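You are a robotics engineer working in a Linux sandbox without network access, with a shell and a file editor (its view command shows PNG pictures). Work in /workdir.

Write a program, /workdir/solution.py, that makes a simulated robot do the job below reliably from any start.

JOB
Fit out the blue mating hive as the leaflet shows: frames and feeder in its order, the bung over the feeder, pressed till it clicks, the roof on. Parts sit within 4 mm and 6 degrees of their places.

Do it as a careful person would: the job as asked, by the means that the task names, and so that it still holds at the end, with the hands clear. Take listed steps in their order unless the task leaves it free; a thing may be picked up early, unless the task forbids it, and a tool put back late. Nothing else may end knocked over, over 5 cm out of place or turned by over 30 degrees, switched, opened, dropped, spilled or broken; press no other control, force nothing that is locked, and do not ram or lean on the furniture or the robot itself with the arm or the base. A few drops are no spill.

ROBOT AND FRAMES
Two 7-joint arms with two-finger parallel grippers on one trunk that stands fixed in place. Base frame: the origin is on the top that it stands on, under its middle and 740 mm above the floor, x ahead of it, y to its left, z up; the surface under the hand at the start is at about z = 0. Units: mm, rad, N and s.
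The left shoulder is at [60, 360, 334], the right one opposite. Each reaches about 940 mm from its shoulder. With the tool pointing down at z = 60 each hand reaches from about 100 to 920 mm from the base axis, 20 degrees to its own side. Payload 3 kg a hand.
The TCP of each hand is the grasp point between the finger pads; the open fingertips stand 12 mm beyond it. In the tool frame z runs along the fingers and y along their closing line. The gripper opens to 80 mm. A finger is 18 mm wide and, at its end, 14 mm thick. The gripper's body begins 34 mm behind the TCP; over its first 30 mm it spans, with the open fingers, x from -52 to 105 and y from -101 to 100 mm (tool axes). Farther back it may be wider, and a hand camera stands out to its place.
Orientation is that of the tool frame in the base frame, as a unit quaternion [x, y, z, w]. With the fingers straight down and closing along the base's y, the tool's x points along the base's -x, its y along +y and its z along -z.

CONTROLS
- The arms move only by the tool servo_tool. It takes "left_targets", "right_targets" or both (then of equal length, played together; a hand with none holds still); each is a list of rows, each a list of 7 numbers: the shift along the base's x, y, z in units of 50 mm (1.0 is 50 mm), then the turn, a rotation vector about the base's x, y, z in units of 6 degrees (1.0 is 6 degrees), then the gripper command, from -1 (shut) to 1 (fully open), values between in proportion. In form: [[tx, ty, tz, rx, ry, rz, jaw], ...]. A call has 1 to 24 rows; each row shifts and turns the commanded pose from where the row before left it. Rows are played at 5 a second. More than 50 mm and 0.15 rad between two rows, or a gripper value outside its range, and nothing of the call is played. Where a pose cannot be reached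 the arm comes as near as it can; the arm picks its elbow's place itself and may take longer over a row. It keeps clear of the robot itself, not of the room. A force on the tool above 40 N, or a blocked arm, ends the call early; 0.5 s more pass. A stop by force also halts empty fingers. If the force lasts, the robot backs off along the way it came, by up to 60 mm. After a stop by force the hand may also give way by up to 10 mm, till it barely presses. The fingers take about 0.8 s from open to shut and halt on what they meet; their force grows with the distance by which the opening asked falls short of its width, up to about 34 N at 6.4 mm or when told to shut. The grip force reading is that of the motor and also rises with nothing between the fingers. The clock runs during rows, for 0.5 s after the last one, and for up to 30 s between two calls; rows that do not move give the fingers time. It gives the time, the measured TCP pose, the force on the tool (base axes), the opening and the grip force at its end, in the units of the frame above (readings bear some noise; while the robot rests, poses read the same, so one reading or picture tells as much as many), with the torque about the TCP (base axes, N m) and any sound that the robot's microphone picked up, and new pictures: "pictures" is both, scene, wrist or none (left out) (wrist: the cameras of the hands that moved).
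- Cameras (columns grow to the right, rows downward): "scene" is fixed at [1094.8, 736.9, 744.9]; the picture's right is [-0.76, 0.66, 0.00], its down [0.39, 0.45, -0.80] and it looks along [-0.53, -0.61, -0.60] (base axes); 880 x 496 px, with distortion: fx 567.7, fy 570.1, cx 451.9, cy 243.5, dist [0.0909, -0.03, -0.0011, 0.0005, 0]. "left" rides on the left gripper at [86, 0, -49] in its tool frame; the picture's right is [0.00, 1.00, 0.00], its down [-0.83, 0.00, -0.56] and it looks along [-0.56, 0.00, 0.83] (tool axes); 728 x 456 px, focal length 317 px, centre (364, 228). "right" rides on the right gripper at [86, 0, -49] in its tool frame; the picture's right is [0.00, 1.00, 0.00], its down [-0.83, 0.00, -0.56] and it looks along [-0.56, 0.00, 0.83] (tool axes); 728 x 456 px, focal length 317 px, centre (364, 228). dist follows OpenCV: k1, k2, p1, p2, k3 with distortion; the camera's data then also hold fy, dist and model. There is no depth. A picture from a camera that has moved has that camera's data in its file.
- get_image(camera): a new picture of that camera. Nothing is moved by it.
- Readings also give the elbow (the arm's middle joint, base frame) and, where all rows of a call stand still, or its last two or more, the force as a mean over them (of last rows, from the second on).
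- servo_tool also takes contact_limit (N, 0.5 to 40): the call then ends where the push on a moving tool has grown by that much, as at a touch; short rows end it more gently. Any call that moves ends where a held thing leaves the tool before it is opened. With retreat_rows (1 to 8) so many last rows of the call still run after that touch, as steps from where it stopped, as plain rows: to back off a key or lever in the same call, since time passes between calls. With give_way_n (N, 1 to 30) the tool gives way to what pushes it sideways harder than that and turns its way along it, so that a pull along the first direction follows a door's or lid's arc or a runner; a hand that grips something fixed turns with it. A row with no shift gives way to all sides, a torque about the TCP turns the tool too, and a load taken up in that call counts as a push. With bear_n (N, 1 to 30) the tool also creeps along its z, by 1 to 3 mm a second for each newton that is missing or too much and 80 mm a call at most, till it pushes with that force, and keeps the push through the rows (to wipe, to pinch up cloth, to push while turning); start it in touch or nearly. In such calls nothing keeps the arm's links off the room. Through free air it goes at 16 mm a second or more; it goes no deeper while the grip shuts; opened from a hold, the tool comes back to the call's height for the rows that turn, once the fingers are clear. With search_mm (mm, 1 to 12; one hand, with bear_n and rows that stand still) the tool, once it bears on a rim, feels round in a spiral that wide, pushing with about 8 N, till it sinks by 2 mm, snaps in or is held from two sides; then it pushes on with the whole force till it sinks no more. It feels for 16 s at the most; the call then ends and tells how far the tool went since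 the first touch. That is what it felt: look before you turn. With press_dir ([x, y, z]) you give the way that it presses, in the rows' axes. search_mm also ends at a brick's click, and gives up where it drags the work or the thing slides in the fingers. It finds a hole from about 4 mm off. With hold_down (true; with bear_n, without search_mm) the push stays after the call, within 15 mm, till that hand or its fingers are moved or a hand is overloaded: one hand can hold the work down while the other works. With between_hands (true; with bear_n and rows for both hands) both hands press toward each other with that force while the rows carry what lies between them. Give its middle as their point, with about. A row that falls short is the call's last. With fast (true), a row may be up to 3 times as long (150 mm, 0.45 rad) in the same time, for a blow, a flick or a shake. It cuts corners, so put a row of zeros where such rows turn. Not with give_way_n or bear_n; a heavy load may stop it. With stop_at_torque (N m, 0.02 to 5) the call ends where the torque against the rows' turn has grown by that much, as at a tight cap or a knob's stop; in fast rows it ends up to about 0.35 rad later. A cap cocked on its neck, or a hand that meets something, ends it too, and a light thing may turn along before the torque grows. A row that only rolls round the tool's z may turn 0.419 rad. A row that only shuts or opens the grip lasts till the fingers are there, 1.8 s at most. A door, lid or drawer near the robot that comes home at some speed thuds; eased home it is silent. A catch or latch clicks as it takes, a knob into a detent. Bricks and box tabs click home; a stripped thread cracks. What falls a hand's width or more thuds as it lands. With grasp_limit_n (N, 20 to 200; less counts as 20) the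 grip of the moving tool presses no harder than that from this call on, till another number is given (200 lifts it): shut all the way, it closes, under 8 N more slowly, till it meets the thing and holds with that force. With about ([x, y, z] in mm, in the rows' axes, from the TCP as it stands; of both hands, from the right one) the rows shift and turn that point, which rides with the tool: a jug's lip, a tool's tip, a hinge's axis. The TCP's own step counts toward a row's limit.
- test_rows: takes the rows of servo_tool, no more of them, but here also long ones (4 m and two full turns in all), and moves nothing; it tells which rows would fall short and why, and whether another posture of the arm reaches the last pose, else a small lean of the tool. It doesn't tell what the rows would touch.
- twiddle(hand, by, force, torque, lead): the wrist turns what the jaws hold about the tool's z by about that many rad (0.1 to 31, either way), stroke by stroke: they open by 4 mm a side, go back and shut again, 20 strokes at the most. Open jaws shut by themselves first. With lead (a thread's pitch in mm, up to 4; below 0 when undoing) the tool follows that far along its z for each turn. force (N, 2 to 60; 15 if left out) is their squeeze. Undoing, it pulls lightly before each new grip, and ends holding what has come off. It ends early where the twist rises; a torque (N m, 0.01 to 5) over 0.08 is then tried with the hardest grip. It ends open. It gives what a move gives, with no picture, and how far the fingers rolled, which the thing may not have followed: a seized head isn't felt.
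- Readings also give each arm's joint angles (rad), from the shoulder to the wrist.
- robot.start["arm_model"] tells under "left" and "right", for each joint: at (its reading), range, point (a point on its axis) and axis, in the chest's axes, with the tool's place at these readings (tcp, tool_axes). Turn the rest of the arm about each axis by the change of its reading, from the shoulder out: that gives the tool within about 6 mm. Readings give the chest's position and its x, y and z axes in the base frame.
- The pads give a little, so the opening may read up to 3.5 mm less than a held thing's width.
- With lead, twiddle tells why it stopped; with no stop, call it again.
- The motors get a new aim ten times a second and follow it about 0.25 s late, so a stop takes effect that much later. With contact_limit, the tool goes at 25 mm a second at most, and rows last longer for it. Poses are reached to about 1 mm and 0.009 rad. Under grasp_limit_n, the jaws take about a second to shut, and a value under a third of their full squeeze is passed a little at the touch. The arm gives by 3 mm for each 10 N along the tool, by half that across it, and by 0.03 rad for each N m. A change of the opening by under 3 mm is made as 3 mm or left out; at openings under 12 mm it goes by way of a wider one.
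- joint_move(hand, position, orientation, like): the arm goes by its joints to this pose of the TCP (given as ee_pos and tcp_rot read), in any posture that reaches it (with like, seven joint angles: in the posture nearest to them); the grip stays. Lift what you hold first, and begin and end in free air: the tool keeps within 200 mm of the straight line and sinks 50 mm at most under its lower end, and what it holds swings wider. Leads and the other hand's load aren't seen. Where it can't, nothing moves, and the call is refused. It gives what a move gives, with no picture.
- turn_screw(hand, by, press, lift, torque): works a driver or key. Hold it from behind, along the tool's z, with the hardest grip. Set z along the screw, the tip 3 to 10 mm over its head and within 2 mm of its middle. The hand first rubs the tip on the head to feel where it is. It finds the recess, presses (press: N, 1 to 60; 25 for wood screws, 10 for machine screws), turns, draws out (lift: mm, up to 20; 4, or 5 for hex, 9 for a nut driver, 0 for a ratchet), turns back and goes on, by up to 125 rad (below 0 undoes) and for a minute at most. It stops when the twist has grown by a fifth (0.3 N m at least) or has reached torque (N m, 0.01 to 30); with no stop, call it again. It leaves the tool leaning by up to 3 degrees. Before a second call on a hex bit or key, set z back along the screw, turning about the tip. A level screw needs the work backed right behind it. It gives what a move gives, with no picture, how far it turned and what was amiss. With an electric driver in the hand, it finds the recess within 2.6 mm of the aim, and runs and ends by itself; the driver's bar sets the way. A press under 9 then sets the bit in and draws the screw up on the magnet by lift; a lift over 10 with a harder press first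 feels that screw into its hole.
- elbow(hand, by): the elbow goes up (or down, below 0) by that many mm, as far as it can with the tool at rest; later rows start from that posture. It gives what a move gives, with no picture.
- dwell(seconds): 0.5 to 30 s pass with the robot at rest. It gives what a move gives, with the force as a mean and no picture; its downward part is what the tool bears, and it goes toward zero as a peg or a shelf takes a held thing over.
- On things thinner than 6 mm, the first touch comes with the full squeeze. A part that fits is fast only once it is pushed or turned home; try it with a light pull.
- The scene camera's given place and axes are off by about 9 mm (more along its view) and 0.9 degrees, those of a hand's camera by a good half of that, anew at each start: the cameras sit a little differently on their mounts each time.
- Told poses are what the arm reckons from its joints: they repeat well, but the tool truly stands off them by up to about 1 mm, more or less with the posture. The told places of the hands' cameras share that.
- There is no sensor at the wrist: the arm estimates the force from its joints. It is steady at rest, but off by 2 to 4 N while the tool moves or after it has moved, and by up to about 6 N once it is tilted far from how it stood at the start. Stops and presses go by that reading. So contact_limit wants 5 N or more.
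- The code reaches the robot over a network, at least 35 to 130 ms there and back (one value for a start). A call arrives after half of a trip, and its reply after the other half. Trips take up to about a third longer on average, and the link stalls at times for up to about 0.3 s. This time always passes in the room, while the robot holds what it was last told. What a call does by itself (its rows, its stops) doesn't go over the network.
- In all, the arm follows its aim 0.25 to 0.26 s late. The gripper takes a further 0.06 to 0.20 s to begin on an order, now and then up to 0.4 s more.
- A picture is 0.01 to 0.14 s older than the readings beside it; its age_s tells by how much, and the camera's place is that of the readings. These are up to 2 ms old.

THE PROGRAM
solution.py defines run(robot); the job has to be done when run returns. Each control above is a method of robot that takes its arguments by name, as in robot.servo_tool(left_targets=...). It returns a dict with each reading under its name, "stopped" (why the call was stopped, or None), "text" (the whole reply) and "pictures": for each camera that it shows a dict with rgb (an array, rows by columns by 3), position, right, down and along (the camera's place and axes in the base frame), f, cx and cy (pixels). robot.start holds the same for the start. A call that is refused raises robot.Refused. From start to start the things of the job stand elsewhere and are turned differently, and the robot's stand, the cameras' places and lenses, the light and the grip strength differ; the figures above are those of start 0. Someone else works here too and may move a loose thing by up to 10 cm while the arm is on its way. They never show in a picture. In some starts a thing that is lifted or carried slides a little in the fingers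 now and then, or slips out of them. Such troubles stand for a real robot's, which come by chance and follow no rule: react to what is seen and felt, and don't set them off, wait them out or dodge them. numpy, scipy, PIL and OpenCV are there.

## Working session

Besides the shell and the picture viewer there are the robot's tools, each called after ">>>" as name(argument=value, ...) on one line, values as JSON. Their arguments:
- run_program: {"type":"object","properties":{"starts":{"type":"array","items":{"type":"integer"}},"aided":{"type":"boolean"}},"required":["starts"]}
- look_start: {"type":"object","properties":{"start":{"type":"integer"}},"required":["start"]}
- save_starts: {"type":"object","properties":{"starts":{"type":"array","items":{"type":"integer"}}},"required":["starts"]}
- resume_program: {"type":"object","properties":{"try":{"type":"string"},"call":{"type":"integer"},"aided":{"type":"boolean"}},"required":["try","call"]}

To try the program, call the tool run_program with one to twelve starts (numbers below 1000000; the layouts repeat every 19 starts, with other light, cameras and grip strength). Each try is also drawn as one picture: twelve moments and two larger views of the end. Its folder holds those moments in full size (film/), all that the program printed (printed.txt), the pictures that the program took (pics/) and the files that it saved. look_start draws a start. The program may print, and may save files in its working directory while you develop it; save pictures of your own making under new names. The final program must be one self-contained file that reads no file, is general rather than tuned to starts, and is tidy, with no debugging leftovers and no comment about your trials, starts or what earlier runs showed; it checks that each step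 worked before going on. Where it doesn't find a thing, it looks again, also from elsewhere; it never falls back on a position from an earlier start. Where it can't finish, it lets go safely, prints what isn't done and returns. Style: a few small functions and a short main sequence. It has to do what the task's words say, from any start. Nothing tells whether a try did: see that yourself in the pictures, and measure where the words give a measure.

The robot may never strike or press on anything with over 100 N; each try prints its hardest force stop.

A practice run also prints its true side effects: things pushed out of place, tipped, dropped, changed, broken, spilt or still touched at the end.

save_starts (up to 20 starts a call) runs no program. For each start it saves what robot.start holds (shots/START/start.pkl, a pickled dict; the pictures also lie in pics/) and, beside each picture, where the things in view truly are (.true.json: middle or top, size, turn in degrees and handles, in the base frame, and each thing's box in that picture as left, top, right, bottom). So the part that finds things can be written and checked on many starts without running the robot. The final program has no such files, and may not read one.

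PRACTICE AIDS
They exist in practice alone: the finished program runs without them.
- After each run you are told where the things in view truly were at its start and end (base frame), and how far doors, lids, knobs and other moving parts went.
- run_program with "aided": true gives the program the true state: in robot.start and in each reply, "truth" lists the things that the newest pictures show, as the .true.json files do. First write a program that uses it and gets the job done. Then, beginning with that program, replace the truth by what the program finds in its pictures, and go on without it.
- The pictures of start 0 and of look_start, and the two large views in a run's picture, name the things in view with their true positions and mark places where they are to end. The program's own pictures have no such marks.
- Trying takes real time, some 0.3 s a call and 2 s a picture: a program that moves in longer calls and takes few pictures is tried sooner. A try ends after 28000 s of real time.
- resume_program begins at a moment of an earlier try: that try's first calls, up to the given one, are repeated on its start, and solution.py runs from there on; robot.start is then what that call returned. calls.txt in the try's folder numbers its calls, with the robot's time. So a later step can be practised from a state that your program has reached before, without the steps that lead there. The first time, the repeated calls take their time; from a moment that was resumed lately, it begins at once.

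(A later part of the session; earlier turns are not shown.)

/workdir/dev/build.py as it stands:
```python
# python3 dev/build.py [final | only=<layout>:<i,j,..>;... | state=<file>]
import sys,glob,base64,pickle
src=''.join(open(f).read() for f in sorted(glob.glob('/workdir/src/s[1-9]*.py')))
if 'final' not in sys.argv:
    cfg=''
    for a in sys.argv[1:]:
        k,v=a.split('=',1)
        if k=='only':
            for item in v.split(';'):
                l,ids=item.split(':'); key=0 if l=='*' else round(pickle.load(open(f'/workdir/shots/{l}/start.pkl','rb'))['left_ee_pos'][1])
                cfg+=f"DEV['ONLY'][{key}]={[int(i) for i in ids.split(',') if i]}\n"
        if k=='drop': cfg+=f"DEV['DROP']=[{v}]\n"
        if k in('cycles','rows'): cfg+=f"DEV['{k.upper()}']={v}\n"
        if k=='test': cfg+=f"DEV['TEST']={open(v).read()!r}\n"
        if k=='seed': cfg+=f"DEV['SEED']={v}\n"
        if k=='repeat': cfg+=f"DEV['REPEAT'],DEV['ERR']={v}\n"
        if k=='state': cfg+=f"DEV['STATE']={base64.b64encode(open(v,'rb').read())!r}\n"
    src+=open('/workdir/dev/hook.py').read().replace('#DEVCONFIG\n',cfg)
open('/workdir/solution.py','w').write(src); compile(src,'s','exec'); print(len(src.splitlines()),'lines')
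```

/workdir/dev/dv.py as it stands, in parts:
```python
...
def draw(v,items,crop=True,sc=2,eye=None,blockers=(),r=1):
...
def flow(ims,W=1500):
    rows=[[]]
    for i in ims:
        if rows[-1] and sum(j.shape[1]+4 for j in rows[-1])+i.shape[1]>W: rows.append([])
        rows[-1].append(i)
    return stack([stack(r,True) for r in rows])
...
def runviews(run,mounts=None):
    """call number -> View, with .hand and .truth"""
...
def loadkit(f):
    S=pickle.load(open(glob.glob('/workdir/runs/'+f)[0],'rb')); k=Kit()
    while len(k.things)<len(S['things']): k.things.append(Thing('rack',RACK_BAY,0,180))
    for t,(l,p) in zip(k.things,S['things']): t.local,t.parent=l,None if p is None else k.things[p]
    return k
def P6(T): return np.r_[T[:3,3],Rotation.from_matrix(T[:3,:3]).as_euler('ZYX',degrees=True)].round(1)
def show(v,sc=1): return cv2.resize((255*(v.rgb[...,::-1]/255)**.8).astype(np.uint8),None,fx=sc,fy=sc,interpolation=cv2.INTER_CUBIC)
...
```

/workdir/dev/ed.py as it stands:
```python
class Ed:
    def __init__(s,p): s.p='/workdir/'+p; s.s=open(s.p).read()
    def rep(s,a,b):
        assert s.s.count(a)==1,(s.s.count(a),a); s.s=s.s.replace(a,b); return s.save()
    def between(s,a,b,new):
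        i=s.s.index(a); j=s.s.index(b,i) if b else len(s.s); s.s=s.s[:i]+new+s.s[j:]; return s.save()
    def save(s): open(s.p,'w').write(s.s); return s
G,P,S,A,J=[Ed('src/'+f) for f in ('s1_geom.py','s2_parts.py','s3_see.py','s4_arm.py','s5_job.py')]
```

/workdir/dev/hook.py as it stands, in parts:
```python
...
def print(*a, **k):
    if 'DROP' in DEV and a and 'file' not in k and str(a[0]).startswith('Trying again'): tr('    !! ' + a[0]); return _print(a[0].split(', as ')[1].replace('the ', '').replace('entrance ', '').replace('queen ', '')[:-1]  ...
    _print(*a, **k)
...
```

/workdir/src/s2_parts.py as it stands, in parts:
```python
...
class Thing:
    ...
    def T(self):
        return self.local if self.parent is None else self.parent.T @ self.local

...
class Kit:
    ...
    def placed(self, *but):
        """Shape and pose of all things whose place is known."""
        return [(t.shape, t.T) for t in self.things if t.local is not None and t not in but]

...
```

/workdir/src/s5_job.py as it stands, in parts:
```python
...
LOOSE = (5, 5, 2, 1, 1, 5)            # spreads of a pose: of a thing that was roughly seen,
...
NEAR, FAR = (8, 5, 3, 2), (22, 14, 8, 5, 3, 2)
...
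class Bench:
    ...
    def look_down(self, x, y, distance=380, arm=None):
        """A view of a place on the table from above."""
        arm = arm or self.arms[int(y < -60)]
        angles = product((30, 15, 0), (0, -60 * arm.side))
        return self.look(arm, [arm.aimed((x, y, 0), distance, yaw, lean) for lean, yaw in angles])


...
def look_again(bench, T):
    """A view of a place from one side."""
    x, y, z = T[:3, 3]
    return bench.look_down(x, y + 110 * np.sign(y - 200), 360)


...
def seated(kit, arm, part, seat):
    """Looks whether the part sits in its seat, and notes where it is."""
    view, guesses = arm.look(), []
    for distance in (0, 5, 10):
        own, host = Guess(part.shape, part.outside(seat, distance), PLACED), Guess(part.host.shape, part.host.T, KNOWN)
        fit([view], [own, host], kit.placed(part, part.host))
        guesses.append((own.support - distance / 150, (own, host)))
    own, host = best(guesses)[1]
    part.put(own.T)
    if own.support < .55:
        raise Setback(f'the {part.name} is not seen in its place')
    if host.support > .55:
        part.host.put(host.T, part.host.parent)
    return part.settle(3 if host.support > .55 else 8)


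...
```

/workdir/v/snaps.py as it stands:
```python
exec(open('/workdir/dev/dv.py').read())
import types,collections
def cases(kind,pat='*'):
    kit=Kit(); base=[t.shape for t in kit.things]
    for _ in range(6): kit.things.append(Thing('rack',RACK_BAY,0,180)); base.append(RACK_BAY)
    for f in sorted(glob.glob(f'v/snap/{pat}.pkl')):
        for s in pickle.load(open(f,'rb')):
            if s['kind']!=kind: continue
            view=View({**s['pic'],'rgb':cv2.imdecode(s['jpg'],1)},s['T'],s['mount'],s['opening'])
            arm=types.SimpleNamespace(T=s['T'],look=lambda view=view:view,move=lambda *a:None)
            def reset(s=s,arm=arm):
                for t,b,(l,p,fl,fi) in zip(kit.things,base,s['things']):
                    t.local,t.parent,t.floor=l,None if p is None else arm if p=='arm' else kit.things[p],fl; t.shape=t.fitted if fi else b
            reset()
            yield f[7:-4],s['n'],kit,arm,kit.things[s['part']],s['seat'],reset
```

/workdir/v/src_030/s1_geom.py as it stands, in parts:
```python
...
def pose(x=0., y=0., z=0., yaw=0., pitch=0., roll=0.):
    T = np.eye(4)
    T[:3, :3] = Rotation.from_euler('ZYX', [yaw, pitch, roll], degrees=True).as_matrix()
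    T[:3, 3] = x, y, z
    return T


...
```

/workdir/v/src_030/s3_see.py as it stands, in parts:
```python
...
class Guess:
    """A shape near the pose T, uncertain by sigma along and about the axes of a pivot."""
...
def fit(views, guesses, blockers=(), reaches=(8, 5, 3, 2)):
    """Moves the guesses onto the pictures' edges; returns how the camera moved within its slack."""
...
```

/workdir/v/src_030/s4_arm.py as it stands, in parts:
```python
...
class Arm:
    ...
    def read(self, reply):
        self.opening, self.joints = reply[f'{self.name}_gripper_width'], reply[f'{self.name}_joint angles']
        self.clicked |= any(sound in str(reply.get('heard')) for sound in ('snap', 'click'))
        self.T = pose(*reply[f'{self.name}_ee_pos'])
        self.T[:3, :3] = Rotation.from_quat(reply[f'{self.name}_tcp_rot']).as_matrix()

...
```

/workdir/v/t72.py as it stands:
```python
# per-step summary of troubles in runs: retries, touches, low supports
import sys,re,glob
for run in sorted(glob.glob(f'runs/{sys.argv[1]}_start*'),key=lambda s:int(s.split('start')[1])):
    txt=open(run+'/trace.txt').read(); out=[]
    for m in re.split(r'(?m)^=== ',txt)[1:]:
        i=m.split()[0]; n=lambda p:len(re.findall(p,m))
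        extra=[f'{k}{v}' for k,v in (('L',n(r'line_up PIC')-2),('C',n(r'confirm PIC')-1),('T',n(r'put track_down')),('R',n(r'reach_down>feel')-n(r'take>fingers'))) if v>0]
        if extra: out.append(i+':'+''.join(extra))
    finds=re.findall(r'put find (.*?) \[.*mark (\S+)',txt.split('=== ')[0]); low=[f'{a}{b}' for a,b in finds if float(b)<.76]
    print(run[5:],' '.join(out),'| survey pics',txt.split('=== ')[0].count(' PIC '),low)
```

```bash
cd /workdir; export OMP_NUM_THREADS=1; python3 - <<'EOF'
exec(open('/workdir/dev/ed.py').read())
J.rep("guesses.append((own.support - distance / 150, (own, host)))","guesses.append((own.support + own.clarity - distance / 100, (own, host)))")
EOF
python3 - <<'EOF'
import ast,re,glob
src=''.join(open(f).read() for f in sorted(glob.glob('/workdir/src/s[1-9]*.py')))
tree=ast.parse(src); names=[n.id for n in ast.walk(tree) if isinstance(n,ast.Name) and isinstance(n.ctx,ast.Load)]+[n.attr for n in ast.walk(tree) if isinstance(n,ast.Attribute)]
for n in ast.walk(tree):
    if isinstance(n,(ast.Import,ast.ImportFrom)):
        for a in n.names:
            if (a.asname or a.name) not in names: print('unused import',a.name)
    if isinstance(n,(ast.FunctionDef,ast.ClassDef)) and n.name not in names and not n.name.startswith('__'): print('unused def',n.name)
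    if isinstance(n,ast.FunctionDef):
        loads={m.id for m in ast.walk(n) if isinstance(m,ast.Name) and isinstance(m.ctx,ast.Load)}
        for m in ast.walk(n):
            if isinstance(m,ast.Name) and isinstance(m.ctx,ast.Store) and m.id not in loads and m.id!='_': print('unused local',n.name,m.id)
        for a in n.args.args:
            if a.arg not in loads and a.arg!='self': print('unused arg',n.name,a.arg)
for n in tree.body:
    if isinstance(n,ast.Assign):
        for m in ast.walk(n):
            if isinstance(m,ast.Name) and isinstance(m.ctx,ast.Store) and m.id not in names: print('unused const',m.id)
print(max(len(l) for l in src.splitlines()))
EOF
cp -r src v/src_031; python3 dev/build.py
```

```text
unused local look_again z
unused def run
120
1563 lines
```

```bash
cd /workdir; python3 - <<'EOF'
exec(open('/workdir/dev/ed.py').read())
J.rep("    x, y, z = T[:3, 3]\n    return bench.look_down(x, y + 110","    x, y = T[:2, 3]\n    return bench.look_down(x, y + 110")
EOF
cp src/* v/src_031/; python3 dev/build.py
```

```text
1563 lines
```

>>> run_program(starts=[200,201,202,203,204,205,206,207,208,209,210,211])

```text
start 200: the program ran to its end; ended at 491 s after 251 calls; force stops 0; side effects: none; picture: runs/031_start200/film.png
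truly, at the start (base frame, mm): hive body middle [396.0, 236.0, 79.0], turned 88.0 degrees; floor slide middle [613.0, 128.0, 21.0], turned 3.0 degrees; entrance block middle [610.0, 272.0, 20.0], turned 93.0 degrees; yellow wax frame middle [414.0, 518.0, 69.0], turned 91.0 degrees; brown comb frame middle [415.0, 438.0, 69.0], turned 91.0 degrees; brown comb frame middle [412.0, 598.0, 69.0], turned 91.0 degrees; yellow wax frame middle [411.0, 638.0, 69.0], turned 91.0 degrees; yellow wax frame middle [414.0, 478.0, 69.0], turned 91.0 degrees; frame feeder middle [413.0, 558.0, 69.0], turned 91.0 degrees; crown board middle [593.0, 542.0, 24.0], turned 91.0 degrees; queen cage middle [627.0, -17.0, 46.0], turned 17.0 degrees; hive roof middle [594.0, -216.0, 47.0], turned -85.0 degrees; cork bung middle [457.0, -31.0, 32.0], turned 93.0 degrees; right hive board middle [503.0, 540.0, 54.0], turned 91.0 degrees; front hive board middle [610.0, 174.0, 5.0], turned 93.0 degrees; left hive board middle [503.0, -137.0, 33.0], turned 93.0 degrees
truly, at the end (base frame, mm): hive body middle [394.0, 237.0, 79.0], turned 89.0 degrees; floor slide middle [421.0, 236.0, 31.0], turned 89.0 degrees; entrance block middle [470.0, 305.0, 54.0], turned 89.0 degrees; frame feeder middle [388.0, 326.0, 103.0], turned 89.0 degrees; crown board middle [385.0, 238.0, 164.0], turned 89.0 degrees; hive roof middle [386.0, 238.0, 184.0], turned -91.0 degrees; cork bung middle [387.0, 327.0, 162.0], turned 120.0 degrees; right hive board middle [503.0, 540.0, 54.0], turned 91.0 degrees
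0@173 1@199 2@228 3@254 4@280 5@305 6@329 7@352 8@379 9@405 10@443 11@484

start 201: the program ran to its end; ended at 637 s after 311 calls; force stops 0; side effects: none; picture: runs/031_start201/film.png
truly, at the start (base frame, mm): hive body middle [404.0, 12.0, 79.0], turned 91.0 degrees; floor slide middle [615.0, -55.0, 21.0], turned 1.0 degrees; entrance block middle [617.0, 89.0, 20.0], turned 91.0 degrees; yellow wax frame middle [391.0, 339.0, 69.0], turned 75.0 degrees; brown comb frame middle [371.0, 262.0, 69.0], turned 75.0 degrees; brown comb frame middle [412.0, 417.0, 69.0], turned 75.0 degrees; yellow wax frame middle [422.0, 455.0, 69.0], turned 75.0 degrees; yellow wax frame middle [381.0, 300.0, 69.0], turned 75.0 degrees; frame feeder middle [402.0, 378.0, 69.0], turned 75.0 degrees; crown board middle [571.0, 313.0, 24.0], turned 75.0 degrees; queen cage middle [644.0, -215.0, 46.0], turned -75.0 degrees; hive roof middle [474.0, -453.0, 49.0], turned -78.0 degrees; cork bung middle [473.0, -242.0, 32.0], turned 91.0 degrees; front hive board middle [614.0, -9.0, 5.0], turned 91.0 degrees; right hive board middle [484.0, 336.0, 54.0], turned 75.0 degrees; stone dish middle [420.0, 750.0, 146.0], turned 166.0 degrees
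truly, at the end (base frame, mm): hive body middle [404.0, 12.0, 79.0], turned 91.0 degrees; floor slide middle [431.0, 12.0, 31.0], turned 91.0 degrees; entrance block middle [477.0, 83.0, 54.0], turned 91.0 degrees; yellow wax frame middle [394.0, 65.0, 103.0], turned 91.0 degrees; frame feeder middle [393.0, 102.0, 103.0], turned 91.0 degrees; crown board middle [394.0, 12.0, 164.0], turned 91.0 degrees; queen cage middle [394.0, -25.0, 142.0], turned -89.0 degrees; hive roof middle [395.0, 12.0, 184.0], turned -89.0 degrees; cork bung middle [392.0, 102.0, 162.0], turned 64.0 degrees; stone dish middle [420.0, 750.0, 146.0], turned 166.0 degrees; new carrot seed tin middle [230.0, 730.0, 141.0], turned 106.0 degrees; new spinach seed tin middle [230.0, 782.0, 141.0], turned 88.0 degrees
Trying again, as the floor slide slipped out.
0@266 1@303 2@328 Trying again, as the brown frame slipped out.
3@385 4@408 5@433 6@459 7@484 8@510 9@544 10@591 11@630

start 202: the program ran to its end; ended at 574 s after 303 calls; force stops 0; side effects: none; picture: runs/031_start202/film.png
truly, at the start (base frame, mm): hive body middle [404.0, 231.0, 79.0], turned 89.0 degrees; floor slide middle [600.0, 156.0, 21.0], turned 0.0 degrees; entrance block middle [605.0, 300.0, 20.0], turned 90.0 degrees; yellow wax frame middle [444.0, 504.0, 69.0], turned 90.0 degrees; brown comb frame middle [444.0, 424.0, 69.0], turned 90.0 degrees; brown comb frame middle [444.0, 584.0, 69.0], turned 90.0 degrees; yellow wax frame middle [444.0, 624.0, 69.0], turned 90.0 degrees; yellow wax frame middle [444.0, 464.0, 69.0], turned 90.0 degrees; frame feeder middle [444.0, 544.0, 69.0], turned 90.0 degrees; crown board middle [624.0, 523.0, 24.0], turned 90.0 degrees; queen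 cage middle [662.0, 17.0, 46.0], turned -134.0 degrees; hive roof middle [567.0, -197.0, 49.0], turned 94.0 degrees; cork bung middle [496.0, -2.0, 32.0], turned 88.0 degrees; right hive board middle [534.0, 524.0, 54.0], turned 90.0 degrees; front hive board middle [600.0, 202.0, 5.0], turned 90.0 degrees; left hive board middle [532.0, -111.0, 33.0], turned 88.0 degrees
truly, at the end (base frame, mm): hive body middle [403.0, 232.0, 79.0], turned 89.0 degrees; floor slide middle [430.0, 231.0, 31.0], turned 89.0 degrees; entrance block middle [479.0, 301.0, 54.0], turned 89.0 degrees; hive roof middle [395.0, 232.0, 184.0], turned 89.0 degrees; right hive board middle [534.0, 524.0, 54.0], turned 90.0 degrees
0@260 1@286 2@312 3@338 4@365 5@406 6@431 7@455 8@482 9@507 10@539 11@568

start 203: the program ran to its end; ended at 650 s after 298 calls; force stops 0; side effects: none; picture: runs/031_start203/film.png
truly, at the start (base frame, mm): hive body middle [389.0, 241.0, 79.0], turned 89.0 degrees; floor slide middle [588.0, 121.0, 21.0], turned -5.0 degrees; entrance block middle [605.0, 264.0, 20.0], turned 85.0 degrees; yellow wax frame middle [300.0, 613.0, 69.0], turned 70.0 degrees; brown comb frame middle [272.0, 538.0, 69.0], turned 70.0 degrees; brown comb frame middle [328.0, 688.0, 69.0], turned 70.0 degrees; yellow wax frame middle [342.0, 726.0, 69.0], turned 70.0 degrees; yellow wax frame middle [286.0, 576.0, 69.0], turned 70.0 degrees; frame feeder middle [314.0, 651.0, 69.0], turned 70.0 degrees; crown board middle [514.0, 592.0, 24.0], turned -114.0 degrees; queen cage middle [641.0, -28.0, 46.0], turned 16.0 degrees; hive roof middle [546.0, -259.0, 49.0], turned 82.0 degrees; cork bung middle [458.0, -54.0, 32.0], turned 90.0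 degrees; new carrot seed tin middle [230.0, 930.0, 141.0], turned 106.0 degrees; new spinach seed tin middle [230.0, 982.0, 141.0], turned 88.0 degrees; new squash seed tin middle [230.0, 1034.0, 141.0], turned 85.0 degrees
truly, at the end (base frame, mm): hive body middle [388.0, 241.0, 79.0], turned 90.0 degrees; floor slide middle [415.0, 241.0, 31.0], turned 90.0 degrees; entrance block middle [463.0, 311.0, 54.0], turned 90.0 degrees; frame feeder middle [379.0, 331.0, 103.0], turned 89.0 degrees; crown board middle [379.0, 242.0, 164.0], turned 90.0 degrees; queen cage middle [378.0, 206.0, 142.0], turned 90.0 degrees; hive roof middle [379.0, 242.0, 184.0], turned 90.0 degrees; cork bung middle [379.0, 332.0, 162.0], turned 58.0 degrees; right hive board middle [391.0, 601.0, 54.0], turned 70.0 degrees
Trying again, as the fingers missed the entrance block.
Trying again, as the floor slide slipped out.
0@298 1@326 2@353 Trying again, as the brown frame slipped out.
3@408 4@432 5@460 6@486 7@510 8@539 9@564 10@602 11@643

start 204: the program ran to its end; ended at 521 s after 268 calls; force stops 0; side effects: none; picture: runs/031_start204/film.png
truly, at the start (base frame, mm): hive body middle [395.0, 238.0, 79.0], turned 91.0 degrees; floor slide middle [610.0, 171.0, 21.0], turned 7.0 degrees; entrance block middle [598.0, 314.0, 20.0], turned 97.0 degrees; yellow wax frame middle [401.0, 521.0, 69.0], turned 100.0 degrees; brown comb frame middle [415.0, 442.0, 69.0], turned 100.0 degrees; brown comb frame middle [388.0, 600.0, 69.0], turned 100.0 degrees; yellow wax frame middle [381.0, 639.0, 69.0], turned 100.0 degrees; yellow wax frame middle [408.0, 482.0, 69.0], turned 100.0 degrees; frame feeder middle [394.0, 560.0, 69.0], turned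 100.0 degrees; crown board middle [575.0, 571.0, 24.0], turned 100.0 degrees; queen cage middle [643.0, 21.0, 46.0], turned 85.0 degrees; hive roof middle [507.0, -225.0, 49.0], turned -109.0 degrees; cork bung middle [480.0, 11.0, 32.0], turned 88.0 degrees; right hive board middle [486.0, 556.0, 54.0], turned 100.0 degrees; left hive board middle [517.0, -98.0, 33.0], turned 88.0 degrees; hive leaflet middle [219.0, -86.0, 133.0], turned 91.0 degrees
truly, at the end (base frame, mm): hive body middle [394.0, 237.0, 79.0], turned 92.0 degrees; floor slide middle [421.0, 238.0, 31.0], turned 92.0 degrees; entrance block middle [467.0, 309.0, 54.0], turned 92.0 degrees; hive roof middle [386.0, 237.0, 184.0], turned -88.0 degrees; right hive board middle [486.0, 556.0, 54.0], turned 100.0 degrees
Trying again, as the floor slide slipped out.
0@228 1@253 2@282 3@307 4@330 5@353 6@375 7@399 8@425 9@452 10@486 11@515

start 205: the program ran to its end; ended at 633 s after 311 calls; force stops 0; side effects: none; picture: runs/031_start205/film.png
truly, at the start (base frame, mm): hive body middle [320.0, 279.0, 79.0], turned -18.0 degrees; floor slide middle [588.0, 172.0, 21.0], turned -1.0 degrees; entrance block middle [675.0, 328.0, 19.0], turned 7.0 degrees; yellow wax frame middle [387.0, 541.0, 69.0], turned 94.0 degrees; brown comb frame middle [393.0, 462.0, 69.0], turned 94.0 degrees; brown comb frame middle [381.0, 621.0, 69.0], turned 94.0 degrees; yellow wax frame middle [378.0, 661.0, 69.0], turned 94.0 degrees; yellow wax frame middle [390.0, 502.0, 69.0], turned 94.0 degrees; frame feeder middle [384.0, 581.0, 69.0], turned 94.0 degrees; crown board middle [544.0, 636.0, 24.0], turned 94.0 degrees; queen cage middle [651.0, -33.0, 46.0], turned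 175.0 degrees; hive roof middle [525.0, -257.0, 49.0], turned -61.0 degrees; cork bung middle [499.0, -45.0, 32.0], turned 87.0 degrees; front hive board middle [588.0, 218.0, 5.0], turned 89.0 degrees; right hive board middle [475.0, 568.0, 54.0], turned 94.0 degrees; left hive board middle [533.0, -155.0, 33.0], turned 87.0 degrees
truly, at the end (base frame, mm): hive body middle [383.0, 259.0, 79.0], turned 91.0 degrees; floor slide middle [410.0, 260.0, 31.0], turned 91.0 degrees; entrance block middle [457.0, 330.0, 54.0], turned 90.0 degrees; frame feeder middle [374.0, 349.0, 103.0], turned 90.0 degrees; crown board middle [375.0, 259.0, 164.0], turned 91.0 degrees; queen cage middle [376.0, 223.0, 142.0], turned 90.0 degrees; hive roof middle [375.0, 260.0, 184.0], turned -89.0 degrees; cork bung middle [374.0, 349.0, 162.0], turned 59.0 degrees; right hive board middle [476.0, 568.0, 54.0], turned 94.0 degrees
0@309 1@335 2@367 3@393 4@417 5@441 6@467 7@490 8@518 9@545 10@584 11@626

start 206: the program ran to its end; ended at 663 s after 322 calls; force stops 0; side effects: none; picture: runs/031_start206/film.png
truly, at the start (base frame, mm): hive body middle [397.0, -12.0, 79.0], turned 93.0 degrees; floor slide middle [593.0, -41.0, 21.0], turned -4.0 degrees; entrance block middle [609.0, 102.0, 20.0], turned 86.0 degrees; yellow wax frame middle [393.0, 323.0, 69.0], turned 97.0 degrees; brown comb frame middle [403.0, 243.0, 69.0], turned 97.0 degrees; brown comb frame middle [382.0, 402.0, 69.0], turned 97.0 degrees; yellow wax frame middle [377.0, 442.0, 69.0], turned 97.0 degrees; yellow wax frame middle [398.0, 283.0, 69.0], turned 97.0 degrees; frame feeder middle [387.0, 362.0, 69.0], turned 97.0 degrees; crown board middle [591.0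, 372.0, 24.0], turned 89.0 degrees; queen cage middle [583.0, -245.0, 50.0], turned 84.0 degrees; hive roof middle [518.0, -391.0, 49.0], turned 174.0 degrees; cork bung middle [493.0, -235.0, 32.0], turned 84.0 degrees; right hive board middle [479.0, 354.0, 54.0], turned 97.0 degrees; front hive board middle [596.0, 5.0, 5.0], turned 86.0 degrees; stone dish middle [420.0, 750.0, 146.0], turned 166.0 degrees
truly, at the end (base frame, mm): hive body middle [395.0, -12.0, 79.0], turned 94.0 degrees; floor slide middle [422.0, -10.0, 31.0], turned 94.0 degrees; entrance block middle [465.0, 63.0, 54.0], turned 93.0 degrees; crown board middle [386.0, -12.0, 164.0], turned 94.0 degrees; queen cage middle [387.0, -48.0, 142.0], turned 94.0 degrees; hive roof middle [386.0, -11.0, 184.0], turned -86.0 degrees; cork bung middle [380.0, 78.0, 162.0], turned 54.0 degrees; stone dish middle [420.0, 750.0, 146.0], turned 166.0 degrees; new carrot seed tin middle [230.0, 730.0, 141.0], turned 106.0 degrees; new spinach seed tin middle [230.0, 782.0, 141.0], turned 88.0 degrees
0@204 1@240 2@265 3@290 Trying again, as the brown frame slipped out.
Trying again, as the brown frame slipped out.
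4@380 5@404 6@431 7@456 8@483 9@517 10@560 Trying again, as the roof slipped out.
11@656

start 207: the program ran to its end; ended at 569 s after 283 calls; force stops 0; side effects: none; picture: runs/031_start207/film.png
truly, at the start (base frame, mm): hive body middle [393.0, -21.0, 79.0], turned 93.0 degrees; floor slide middle [614.0, -56.0, 21.0], turned 2.0 degrees; entrance block middle [614.0, 88.0, 20.0], turned 92.0 degrees; yellow wax frame middle [399.0, 355.0, 69.0], turned 84.0 degrees; brown comb frame middle [391.0, 276.0, 69.0], turned 84.0 degrees; brown comb frame middle [407.0, 435.0, 69.0], turned 84.0 degrees; yellow wax frame middle [411.0, 475.0, 69.0], turned 84.0 degrees; yellow wax frame middle [395.0, 316.0, 69.0], turned 84.0 degrees; frame feeder middle [403.0, 395.0, 69.0], turned 84.0 degrees; crown board middle [603.0, 400.0, 24.0], turned 78.0 degrees; queen cage middle [641.0, -244.0, 46.0], turned -159.0 degrees; hive roof middle [521.0, -411.0, 49.0], turned -179.0 degrees; cork bung middle [477.0, -261.0, 32.0], turned 91.0 degrees; right hive board middle [490.0, 366.0, 54.0], turned 84.0 degrees; front hive board middle [612.0, -10.0, 5.0], turned 92.0 degrees; stone dish middle [420.0, 750.0, 146.0], turned 166.0 degrees
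truly, at the end (base frame, mm): hive body middle [392.0, -20.0, 79.0], turned 94.0 degrees; floor slide middle [418.0, -18.0, 31.0], turned 94.0 degrees; entrance block middle [461.0, 54.0, 54.0], turned 94.0 degrees; frame feeder middle [377.0, 69.0, 103.0], turned 94.0 degrees; crown board middle [382.0, -20.0, 164.0], turned 94.0 degrees; queen cage middle [384.0, -56.0, 142.0], turned -87.0 degrees; hive roof middle [383.0, -20.0, 184.0], turned -86.0 degrees; cork bung middle [376.0, 70.0, 162.0], turned 61.0 degrees; stone dish middle [420.0, 750.0, 146.0], turned 166.0 degrees; new carrot seed tin middle [230.0, 730.0, 141.0], turned 106.0 degrees; new spinach seed tin middle [230.0, 782.0, 141.0], turned 88.0 degrees
0@210 1@248 2@276 3@301 4@328 5@360 6@386 7@411 8@439 9@474 10@523 11@563

start 208: the program ran to its end; ended at 620 s after 310 calls; force stops 0; side effects: none; picture: runs/031_start208/film.png
truly, at the start (base frame, mm): hive body middle [331.0, 277.0, 79.0], turned 169.0 degrees; floor slide middle [616.0, 138.0, 21.0], turned -83.0 degrees; entrance block middle [556.0, 280.0, 20.0], turned -107.0 degrees; yellow wax frame middle [413.0, 535.0, 69.0], turned 101.0 degrees; brown comb frame middle [429.0, 457.0, 69.0], turned 101.0 degrees; brown comb frame middle [397.0, 613.0, 69.0], turned 101.0 degrees; yellow wax frame middle [389.0, 653.0, 69.0], turned 101.0 degrees; yellow wax frame middle [421.0, 496.0, 69.0], turned 101.0 degrees; frame feeder middle [405.0, 574.0, 69.0], turned 101.0 degrees; crown board middle [585.0, 590.0, 24.0], turned 101.0 degrees; queen cage middle [549.0, -36.0, 50.0], turned 92.0 degrees; hive roof middle [564.0, -202.0, 49.0], turned 176.0 degrees; cork bung middle [460.0, -40.0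, 32.0], turned 92.0 degrees; right hive board middle [497.0, 572.0, 54.0], turned 101.0 degrees; front hive board middle [593.0, 179.0, 5.0], turned 91.0 degrees; left hive board middle [504.0, -146.0, 33.0], turned 92.0 degrees
truly, at the end (base frame, mm): hive body middle [397.0, 278.0, 79.0], turned 90.0 degrees; floor slide middle [424.0, 279.0, 31.0], turned 90.0 degrees; entrance block middle [471.0, 349.0, 54.0], turned 90.0 degrees; hive roof middle [388.0, 277.0, 184.0], turned 90.0 degrees; right hive board middle [497.0, 572.0, 54.0], turned 101.0 degrees
0@247 1@273 Trying again, as the yellow frame slipped out.
2@330 3@383 4@409 5@434 6@459 7@492 8@520 9@545 10@583 11@614

start 209: the program ran to its end; ended at 528 s after 265 calls; force stops 0; side effects: none; picture: runs/031_start209/film.png
truly, at the start (base frame, mm): hive body middle [410.0, -4.0, 79.0], turned 90.0 degrees; floor slide middle [612.0, -42.0, 21.0], turned -97.0 degrees; entrance block middle [620.0, 115.0, 20.0], turned 1.0 degrees; yellow wax frame middle [430.0, 295.0, 69.0], turned 98.0 degrees; brown comb frame middle [441.0, 215.0, 69.0], turned 98.0 degrees; brown comb frame middle [420.0, 374.0, 69.0], turned 98.0 degrees; yellow wax frame middle [414.0, 413.0, 69.0], turned 98.0 degrees; yellow wax frame middle [436.0, 255.0, 69.0], turned 98.0 degrees; frame feeder middle [425.0, 334.0, 69.0], turned 98.0 degrees; crown board middle [601.0, 441.0, 24.0], turned 90.0 degrees; queen cage middle [628.0, -197.0, 46.0], turned -175.0 degrees; hive roof middle [536.0, -437.0, 49.0], turned -76.0 degrees; cork bung middle [489.0, -190.0, 32.0], turned 90.0 degrees; right hive board middle [517.0, 327.0, 54.0], turned 98.0 degrees; front hive board middle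 [600.0, 2.0, 5.0], turned 90.0 degrees; stone dish middle [420.0, 750.0, 146.0], turned 166.0 degrees
truly, at the end (base frame, mm): hive body middle [409.0, -4.0, 79.0], turned 91.0 degrees; floor slide middle [436.0, -3.0, 31.0], turned 91.0 degrees; entrance block middle [482.0, 67.0, 54.0], turned 91.0 degrees; frame feeder middle [398.0, 86.0, 103.0], turned 91.0 degrees; crown board middle [399.0, -4.0, 164.0], turned 91.0 degrees; queen cage middle [400.0, -40.0, 142.0], turned -89.0 degrees; hive roof middle [401.0, -3.0, 184.0], turned -89.0 degrees; cork bung middle [397.0, 86.0, 162.0], turned 123.0 degrees; stone dish middle [420.0, 750.0, 146.0], turned 166.0 degrees; new carrot seed tin middle [230.0, 730.0, 141.0], turned 106.0 degrees; new spinach seed tin middle [230.0, 782.0, 141.0], turned 88.0 degrees
0@179 1@218 2@244 3@271 4@298 5@321 6@349 7@374 8@402 9@441 10@481 11@522

start 210: the program ran to its end; ended at 487 s after 257 calls; force stops 0; side effects: none; picture: runs/031_start210/film.png
truly, at the start (base frame, mm): hive body middle [392.0, 190.0, 79.0], turned 92.0 degrees; floor slide middle [591.0, 166.0, 21.0], turned -6.0 degrees; entrance block middle [610.0, 309.0, 20.0], turned 84.0 degrees; yellow wax frame middle [389.0, 513.0, 69.0], turned 87.0 degrees; brown comb frame middle [385.0, 434.0, 69.0], turned 87.0 degrees; brown comb frame middle [393.0, 593.0, 69.0], turned 87.0 degrees; yellow wax frame middle [395.0, 633.0, 69.0], turned 87.0 degrees; yellow wax frame middle [387.0, 474.0, 69.0], turned 87.0 degrees; frame feeder middle [391.0, 553.0, 69.0], turned 87.0 degrees; crown board middle [570.0, 525.0, 24.0], turned 87.0 degrees; queen cage middle [632.0, -1.0, 46.0], turned -128.0 degrees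; hive roof middle [571.0, -252.0, 49.0], turned 139.0 degrees; cork bung middle [473.0, -29.0, 32.0], turned 96.0 degrees; front hive board middle [595.0, 212.0, 5.0], turned 84.0 degrees; left hive board middle [524.0, -132.0, 33.0], turned 96.0 degrees; right hive board middle [480.0, 529.0, 54.0], turned 87.0 degrees
truly, at the end (base frame, mm): hive body middle [391.0, 189.0, 79.0], turned 92.0 degrees; floor slide middle [418.0, 190.0, 31.0], turned 92.0 degrees; entrance block middle [463.0, 262.0, 54.0], turned 92.0 degrees; frame feeder middle [378.0, 278.0, 103.0], turned 92.0 degrees; crown board middle [381.0, 189.0, 164.0], turned 92.0 degrees; queen cage middle [382.0, 153.0, 142.0], turned -87.0 degrees; hive roof middle [382.0, 190.0, 184.0], turned 92.0 degrees; cork bung middle [378.0, 279.0, 162.0], turned 124.0 degrees; right hive board middle [480.0, 529.0, 54.0], turned 87.0 degrees
0@172 1@198 2@230 3@256 4@279 5@303 6@326 7@352 8@378 9@404 10@438 11@480

start 211: the program ran to its end; ended at 698 s after 349 calls; force stops 0; side effects: none; picture: runs/031_start211/film.png
truly, at the start (base frame, mm): hive body middle [416.0, -93.0, 79.0], turned 90.0 degrees; floor slide middle [612.0, -145.0, 21.0], turned 2.0 degrees; entrance block middle [612.0, -1.0, 20.0], turned 92.0 degrees; yellow wax frame middle [394.0, 207.0, 69.0], turned 92.0 degrees; brown comb frame middle [397.0, 127.0, 69.0], turned 92.0 degrees; brown comb frame middle [392.0, 287.0, 69.0], turned 92.0 degrees; yellow wax frame middle [391.0, 327.0, 69.0], turned 92.0 degrees; yellow wax frame middle [395.0, 167.0, 69.0], turned 92.0 degrees; frame feeder middle [393.0, 247.0, 69.0], turned 92.0 degrees; crown board middle [602.0, 291.0, 24.0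], turned 98.0 degrees; queen cage middle [649.0, -331.0, 46.0], turned 85.0 degrees; hive roof middle [494.0, -543.0, 49.0], turned 94.0 degrees; cork bung middle [486.0, -342.0, 32.0], turned 96.0 degrees; right hive board middle [484.0, 230.0, 54.0], turned 92.0 degrees; front hive board middle [611.0, -99.0, 5.0], turned 92.0 degrees; stone dish middle [420.0, 650.0, 146.0], turned 166.0 degrees
truly, at the end (base frame, mm): hive body middle [415.0, -93.0, 79.0], turned 90.0 degrees; floor slide middle [442.0, -93.0, 31.0], turned 90.0 degrees; entrance block middle [489.0, -22.0, 54.0], turned 90.0 degrees; brown comb frame middle [406.0, -147.0, 103.0], turned 90.0 degrees; frame feeder middle [405.0, -3.0, 103.0], turned 90.0 degrees; crown board middle [405.0, -92.0, 164.0], turned 90.0 degrees; hive roof middle [406.0, -92.0, 184.0], turned 90.0 degrees; cork bung middle [405.0, -2.0, 162.0], turned 66.0 degrees; stone dish middle [420.0, 650.0, 146.0], turned 166.0 degrees; new carrot seed tin middle [230.0, 630.0, 141.0], turned 106.0 degrees
0@198 1@236 2@263 3@290 Trying again, as the brown frame does not find its seat.
4@436 5@459 6@485 7@510 Trying again, as the crown board slipped out.
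8@591 9@627 10@663 11@692
```

```bash
cd /workdir; python3 v/t72.py 031; awk '/^=== 4/{f=1} /^=== 5/{f=0} f' runs/031_start211/trace.txt | grep -vE 'blue|measure_len' | cut -c1-165 | head -100
```

```text
031_start200 0:C2 | survey pics 10 []
031_start201 0:C3T1 3:C1T1 | survey pics 12 []
031_start202 0:C2 4:L1 5:L3 | survey pics 18 ['queen cage0.71']
031_start203 0:C5T3 3:C1T1 | survey pics 9 ['queen cage0.75']
031_start204 0:C3T1 | survey pics 9 ['hive body0.75', 'yellow frame0.75', 'yellow frame0.75', 'bung0.74']
031_start205 0:C4 2:L1 | survey pics 18 ['hive body0.75']
031_start206 0:C2 4:C2T2 11:C1T1 | survey pics 10 ['yellow frame0.75']
031_start207 0:C2 5:L1 | survey pics 12 []
031_start208 0:C3 2:C1T1 3:L5 7:L1 | survey pics 10 ['roof0.75']
031_start209 0:C2 | survey pics 9 []
031_start210 0:C2 2:L1 | survey pics 11 []
031_start211 0:C2 4:L10C1T1 8:C1T1 | survey pics 9 []
=== 4 brown frame from call 132
#133 t297 take>send>travel l19 {'fast': True} [ 396.0  125.9  176.1 -178.3    0.1   11.8] F [-0.8  0.5  1.2] w 23.5 
#134 take>confirm PIC left
    put confirm brown frame [403.0 127.9 117.5  91.6   0.8   0.4] mark 0.89
#135 t298 take><genexpr>>reach_down>move l2  [ 402.9  129.9  150.9 -178.2   -0.4   12.2] F [-1.2  0.0  1.2] w 23.5 
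#136 t300 take><genexpr>>reach_down>feel l8 {'contact_limit': 9} [ 403.2  129.2  116.2 -178.3   -0.6   11.9] F [-1.8 -0.5  1.6] w 23.5 
#137 t302 take>fingers l1  [ 403.3  129.5  116.8 -178.3   -0.6   11.8] F [-1.8  1.1  3.6] w 17.5 
#138 t303 take l4  [ 403.5  127.3  140.0 -178.4   -0.8    0.1] F [-1.0  0.6  0.0] w 17.5 
#139 t306 insert>insert>travel l14  [ 406.9 -109.7  275.0 -179.7   -0.1    0.2] F [-0.8  0.9  0.1] w 17.4 
#140 insert>insert>line_up PIC left
    line_up brown 55/84 [ 405.1 -109.7  275.4   90.3    0.2   -0.5] moved [-0.0 -0.1 -0.1 -0.2 -0.0 -0.0]
    rel [-17.3   1.2 275.4  -0.2   0.2  -0.5]
    line_up brown 50/85 [ 405.0 -109.7  273.6   90.3    0.2    0.6] moved [-0.0 -0.1  1.1  0.9  0.0  0.0]
    rel [-17.1   1.3 273.7  -0.1   0.2   0.6]
    line_up brown 41/89 [ 405.4 -109.7  270.0   90.3    0.2    0.2] moved [ 0.0 -0.4  0.6  0.5 -0.0  0.0]
    rel [-16.8   0.9 270.1  -0.1   0.2   0.2]
    line_up brown 57/84 [ 405.1 -109.8  275.3   90.2    0.2   -0.6] moved [-0.1 -0.1 -0.1 -0.3 -0.1 -0.1]
    rel [-17.2   1.2 275.4  -0.2   0.1  -0.6]
#141 t310 insert>insert>move l7  [ 408.0 -110.7  173.4 -179.7   -0.6   -0.3] F [-1.8  1.1  0.3] w 17.4 
#142 insert>insert>line_up PIC left
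    line_up brown 73/87 [ 408.2 -110.7  174.0   90.2   -0.4   -0.2] moved [-0.0  0.0  0.0  0.0 -0.0 -0.0]
    rel [-18.2  -2.2 173.9  -0.2  -0.4  -0.2]
#143 t312 insert>insert>enter_straight>move l2  [ 406.9 -110.1  170.6 -179.2   -0.5    0.5] F [1.1 0.0 2.3] w 17.4 
#144 t313 insert>insert>enter_straight>feel l12 {'contact_limit': 8} [ 407.0 -110.5  169.2 -179.4   -0.6    0.2] F [ 0.8 -0.4  1.8] w 17.4 {'stopped': "stopped in ro
#145 t314 insert>insert>move l2  [ 406.4 -109.8  172.0 -179.4   -0.6   -0.1] F [ 3.9  1.0 -0.7] w 17.4 
#146 insert>insert>line_up PIC left
    line_up brown 63/84 [ 405.0 -109.9  172.8   90.4   -0.1   -0.2] moved [-0.0 -0.0 -0.0 -0.0 -0.0 -0.0]
    rel [-17.2   0.9 172.5   0.1  -0.2  -0.2]
    line_up brown 64/85 [ 405.0 -109.9  172.1   90.4   -0.1   -0.7] moved [-0.0 -0.1  2.3 -0.5 -0.0  0.0]
    rel [-17.3   0.9 172.0   0.1  -0.2  -0.7]
    line_up brown 52/88 [ 404.5 -109.8  166.8   90.5   -0.1    0.7] moved [ 0.0  0.4  0.0  0.9 -0.0  0.0]
    rel [-16.6   1.4 166.6   0.1  -0.2   0.8]
    line_up brown 60/83 [ 404.7 -109.9  173.1   90.3   -0.2    0.4] moved [-0.0  0.2  0.4  0.6 -0.0 -0.1]
    rel [-17.2   1.2 172.9   0.0  -0.2   0.4]
#147 t316 insert>insert>enter_straight>move l2  [ 406.5 -109.9  172.0 -179.5   -0.7   -0.2] F [4.3 1.6 2.1] w 17.4 
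#148 t318 insert>insert>enter_straight>feel l12 {'contact_limit': 8} [ 406.8 -110.7  169.0 -179.4   -0.9    0.2] F [ 2.8 -0.3  2.5] w 17.4 {'stopped': "stopped in ro
#149 t319 insert>insert>move l2  [ 406.7 -110.3  173.0 -179.4   -0.6   -0.0] F [ 4.0 -0.6 -1.0] w 17.4 
#150 insert>insert>line_up PIC left
    line_up brown 75/84 [ 405.4 -110.4  173.8   90.4   -0.0   -0.5] moved [-0.0 -0.1 -0.0 -0.1 -0.0 -0.0]
    rel [-17.4   0.6 173.6   0.1  -0.1  -0.5]
#151 t320 insert>insert>enter_straight>move l2  [ 407.3 -111.6  170.8 -179.7   -1.3   -0.1] F [0.3 1.1 0.3] w 17.4 
#152 t322 insert>insert>enter_straight>feel l12 {'contact_limit': 8} [ 408.1 -111.9  168.1 -179.5   -1.8    0.2] F [-0.2 -0.9  2.2] w 17.4 {'stopped': "stopped in ro
#153 t323 insert>insert>move l2  [ 406.5 -110.6  173.1 -179.4   -0.3    0.2] F [ 2.2 -0.5  0.6] w 17.4 
#154 insert>insert>line_up PIC left
    line_up brown 74/87 [ 407.7 -110.6  173.6   90.4    0.2   -1.1] moved [-0.0 -0.0 -0.2 -0.0  0.0  0.0]
    rel [-17.8  -1.6 173.4   0.1   0.2  -1.1]
#155 t325 insert>insert>enter_straight>move l2  [ 405.5 -111.0  172.8 -179.7   -1.0   -0.2] F [ 5.7 -0.5  1.6] w 17.4 
#156 t326 insert>insert>enter_straight>feel l13 {'contact_limit': 8} [ 406.4 -110.6  170.4 -179.7   -1.0   -0.0] F [ 3.4 -0.2  2.3] w 17.4 {'stopped': "stopped in ro
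#157 t327 insert>insert>move l2  [ 405.8 -110.6  172.8 -179.7   -1.1    0.1] F [ 5.9 -0.7 -1.2] w 17.4 
#158 insert>insert>line_up PIC left
    line_up brown 78/85 [ 404.9 -110.7  173.3   90.2    0.1   -1.1] moved [-0.0 -0.1 -0.1 -0.1 -0.0  0.0]
    rel [-17.6   0.5 173.0  -0.0   0.1  -1.0]
#159 t329 insert>insert>enter_straight>move l2  [ 406.9 -111.0  171.4 -179.5   -2.1    0.1] F [ 1.4  0.2 -0.2] w 17.4 
#160 t330 insert>insert>enter_straight>feel l12 {'contact_limit': 8} [ 408.1 -111.2  168.2 -179.5   -2.5   -0.1] F [0.6 0.0 2.0] w 17.4 {'stopped': "stopped in row 6
#161 t332 insert>insert>move l2  [ 406.5 -110.6  172.8 -179.4   -1.9   -0.0] F [ 5.6 -0.3 -1.7] w 17.4 
#162 insert>insert>line_up PIC left
    line_up brown 72/86 [ 405.8 -110.7  173.2   90.4   -0.1   -0.7] moved [-0.0 -0.0 -0.1 -0.1 -0.0  0.0]
    rel [-18.0  -0.1 173.1   0.1  -0.1  -0.6]
#163 t333 insert>insert>enter_straight>move l2  [ 406.6 -111.0  172.4 -179.9   -2.3    0.2] F [7.1 1.9 1.3] w 17.4 
#164 t335 insert>insert>enter_straight>feel l13 {'contact_limit': 8} [ 406.9 -111.7  169.1 -179.8   -2.5    0.5] F [ 1.5 -0.4  1.4] w 17.4 {'stopped': "stopped in ro
#165 t336 insert>insert>move l2  [ 406.7 -110.6  173.9 -179.5   -2.4    0.1] F [ 2.6 -0.5 -1.2] w 17.4 
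#166 insert>insert>line_up PIC left
    line_up brown 76/86 [ 405.8 -110.7  174.6   90.3    0.0   -0.0] moved [-0.0  0.1  0.0  0.1  0.0 -0.0]
    rel [-18.2  -0.0 174.4  -0.1   0.0  -0.0]
#167 t337 insert>insert>enter_straight>move l2  [ 407.5 -109.7  170.3 -179.8   -2.7    0.1] F [-0.8  0.3  0.9] w 17.4 
#168 t339 insert>insert>enter_straight>feel l12 {'contact_limit': 8} [ 408.6 -109.9  167.7 -179.5   -2.8    0.1] F [ 0.2 -0.3  1.4] w 17.4 {'stopped': "stopped in ro
#169 t340 insert>insert>move l2  [ 406.9 -110.4  173.3 -179.5   -1.7    0.1] F [1.9 1.0 0.0] w 17.4 
#170 insert>insert>line_up PIC left
    line_up brown 69/87 [ 408.4 -110.5  173.8   90.3    0.0   -0.5] moved [-0.0 -0.0 -0.0  0.0 -0.0 -0.0]
    rel [-17.7  -2.4 173.7  -0.0   0.0  -0.4]
    line_up brown 51/88 [ 407.6 -110.5  172.3   90.3    0.0    0.7] moved [0.0 0.8 1.5 1.2 0.0 0.0]
    rel [-17.6  -1.5 172.3   0.1   0.0   0.7]
    line_up brown 55/108 [ 409.3 -110.4  168.3   90.3    0.0   -0.1] moved [ 0.0 -0.9  0.5  0.5 -0.0  0.0]
    rel [-17.2  -3.3 168.3  -0.0  -0.0  -0.0]
    line_up brown 69/86 [ 406.0 -110.5  173.8   90.2   -0.0   -0.4] moved [-0.0  2.4  0.0  0.1 -0.1 -0.1]
    rel [-17.7   0.0 173.7  -0.1  -0.1  -0.4]
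#171 t343 insert>insert>enter_straight>move l2  [ 401.7 -110.3  174.1 -179.5   -1.4    0.3] F [ 7.6 -0.8  3.1] w 17.4 
#172 t344 insert>insert>enter_straight>feel l14 {'contact_limit': 8} [ 404.1 -110.9  171.9 -179.5   -1.4    0.3] F [5.6 0.9 1.2] w 17.4 {'stopped': "stopped in row 4
#173 t345 insert>insert>move l2  [ 404.2 -110.6  172.7 -179.5   -1.8    0.1] F [ 4.9 -0.6 -1.8] w 17.4 
#174 insert>insert>line_up PIC left
    line_up brown 68/88 [ 406.5 -110.7  173.7   90.2    0.0   -1.0] moved [-0.0 -0.2 -0.0 -0.4 -0.0 -0.0]
    rel [-17.7  -2.1 173.2  -0.1   0.0  -0.9]
    line_up brown 50/89 [ 406.6 -110.6  172.6   90.3    0.0   -1.4] moved [ 0.0 -0.3  1.9 -0.8 -0.0  0.0]
    rel [-17.7  -2.3 172.2   0.1   0.0  -1.3]
    line_up brown 47/108 [ 406.5 -110.6  167.5   90.3    0.0    1.0] moved [ 0.0 -0.2 -0.2  1.6 -0.0  0.0]
    rel [-17.3  -2.1 167.0   0.1  -0.0   1.2]
    line_up brown 68/89 [ 406.4 -110.7  173.1   90.3   -0.0   -2.0] moved [-0.0 -0.1 -0.6 -1.4 -0.1  0.0]
    rel [-17.7  -2.1 172.6   0.1  -0.0  -1.8]
#175 t347 insert>insert>enter_straight>move l2  [ 406.3 -110.6  171.4 -179.5   -3.1   -0.1] F [ 3.5  0.2 -0.4] w 17.4 
#176 t349 insert>insert>enter_straight>feel l12 {'contact_limit': 8} [ 406.4 -111.0  169.5 -179.4   -3.4   -0.0] F [ 1.6 -0.8  1.1] w 17.4 {'stopped': "stopped in ro
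#177 t351 insert>insert>move l7  [ 400.2 -110.4  273.9 -179.4   -2.6   -0.0] F [-0.5  0.5 -0.6] w 17.4 
#178 t354 put_back>set_down>travel l11  [ 401.0  127.8  235.8 -178.0   -3.3    1.2] F [-1.1  0.7  0.7] w 17.4 
#179 t359 put_back>set_down>feel l24 {'contact_limit': 7} [ 401.1  127.8  176.0 -178.0   -3.3    1.3] F [-0.7 -1.4  0.0] w 17.4 
#180 t365 put_back>set_down>feel l24 {'contact_limit': 7} [ 401.5  127.4  120.9 -178.3   -3.0    1.4] F [-1.4 -0.3  0.6] w 17.4 {'stopped': "stopped in row 24 (left 
#181 t366 put_back>set_down>let_go>release>fingers l1  [ 401.4  127.6  121.2 -178.4   -3.1    1.0] F [-2.7  0.8  3.7] w 23.4 
#182 t367 put_back>set_down>let_go>move l4  [ 401.3  128.2  190.4 -178.3   -3.2    0.6] F [-0.2  0.4  1.7] w 23.4 
#183 t371 refresh>look_down>send>park>travel l15 {'fast': True} [580.5 359.5 450.3 -45.0  -0.3   0.1] F [-1.4  0.6  2.0] w 23.4 
#184 t374 refresh>look_down>send>park>travel l10 {'fast': True} [475.3 600.3 449.8 -14.8   0.1  -0.1] F [-0.5 -0.3  0.5] w 23.4 
#185 t377 refresh>look_down>send>travel r10 {'fast': True} [ 516.2 -359.5  449.5   45.0   -0.2   -0.2] F [-3.4  1.5  0.2] w 79.6 
#186 t380 refresh>look_down>send>untwist r0 {'hand': 'right', 'position': [516.2, -359.5, 449.5], 'like': [0, 0, 0, 2.2, 0, 1, 0], 'orientation': [-0.382910026714341
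```

```bash
cd /workdir; export OMP_NUM_THREADS=1; cat > v/t104.py <<'EOF'
exec(open('/workdir/v/snaps.py').read())
V=runviews('031_start211'); kit=loadkit('031_start211/state_4_*'); part=kit.parts[4]; v=V[134]; print(P6(part.T)); ims=[]
for (x,y,reaches) in [(0, 0, NEAR), (0, 0, FAR), (7, 0, NEAR), (-7, 0, NEAR), (0, 7, NEAR), (0, -7, NEAR)]:
    g=Guess(part.shape,pose(x,y)@part.T,LOOSE,pose(*part.T[:3,3])); fit([v],[g],kit.placed(part),reaches); print(x,y,len(reaches),P6(g.T),'%.2f %.2f'%(g.support,g.clarity))
    if (x,y,len(reaches)) in((0,0,4),(7,0,4)): ims.append(draw(v,[(part.shape,g.T)],sc=2.5,r=1.2))
ims+=[show(V[134]),show(V[142])]
cv2.imwrite('v/a.png',flow(ims,1500))
EOF
python3 v/t104.py
```

```text
[396.7 125.2 118.6  91.8   0.    0.4]
0 0 4 [396.9 127.6 117.2  91.8   0.7  -0.5] 0.79 0.40
0 0 6 [396.9 127.6 117.2  91.8   0.7  -0.5] 0.78 0.39
7 0 4 [403.  127.9 117.5  91.6   0.8   0.4] 0.89 0.36
-7 0 4 [387.9 127.5 118.2  91.6   0.8   0.7] 0.70 0.33
0 7 4 [397.1 130.4 117.7  94.    0.1  -0.6] 0.36 0.12
0 -7 4 [398.1 118.9 119.1  92.2   0.1   0.3] 0.40 0.06
```

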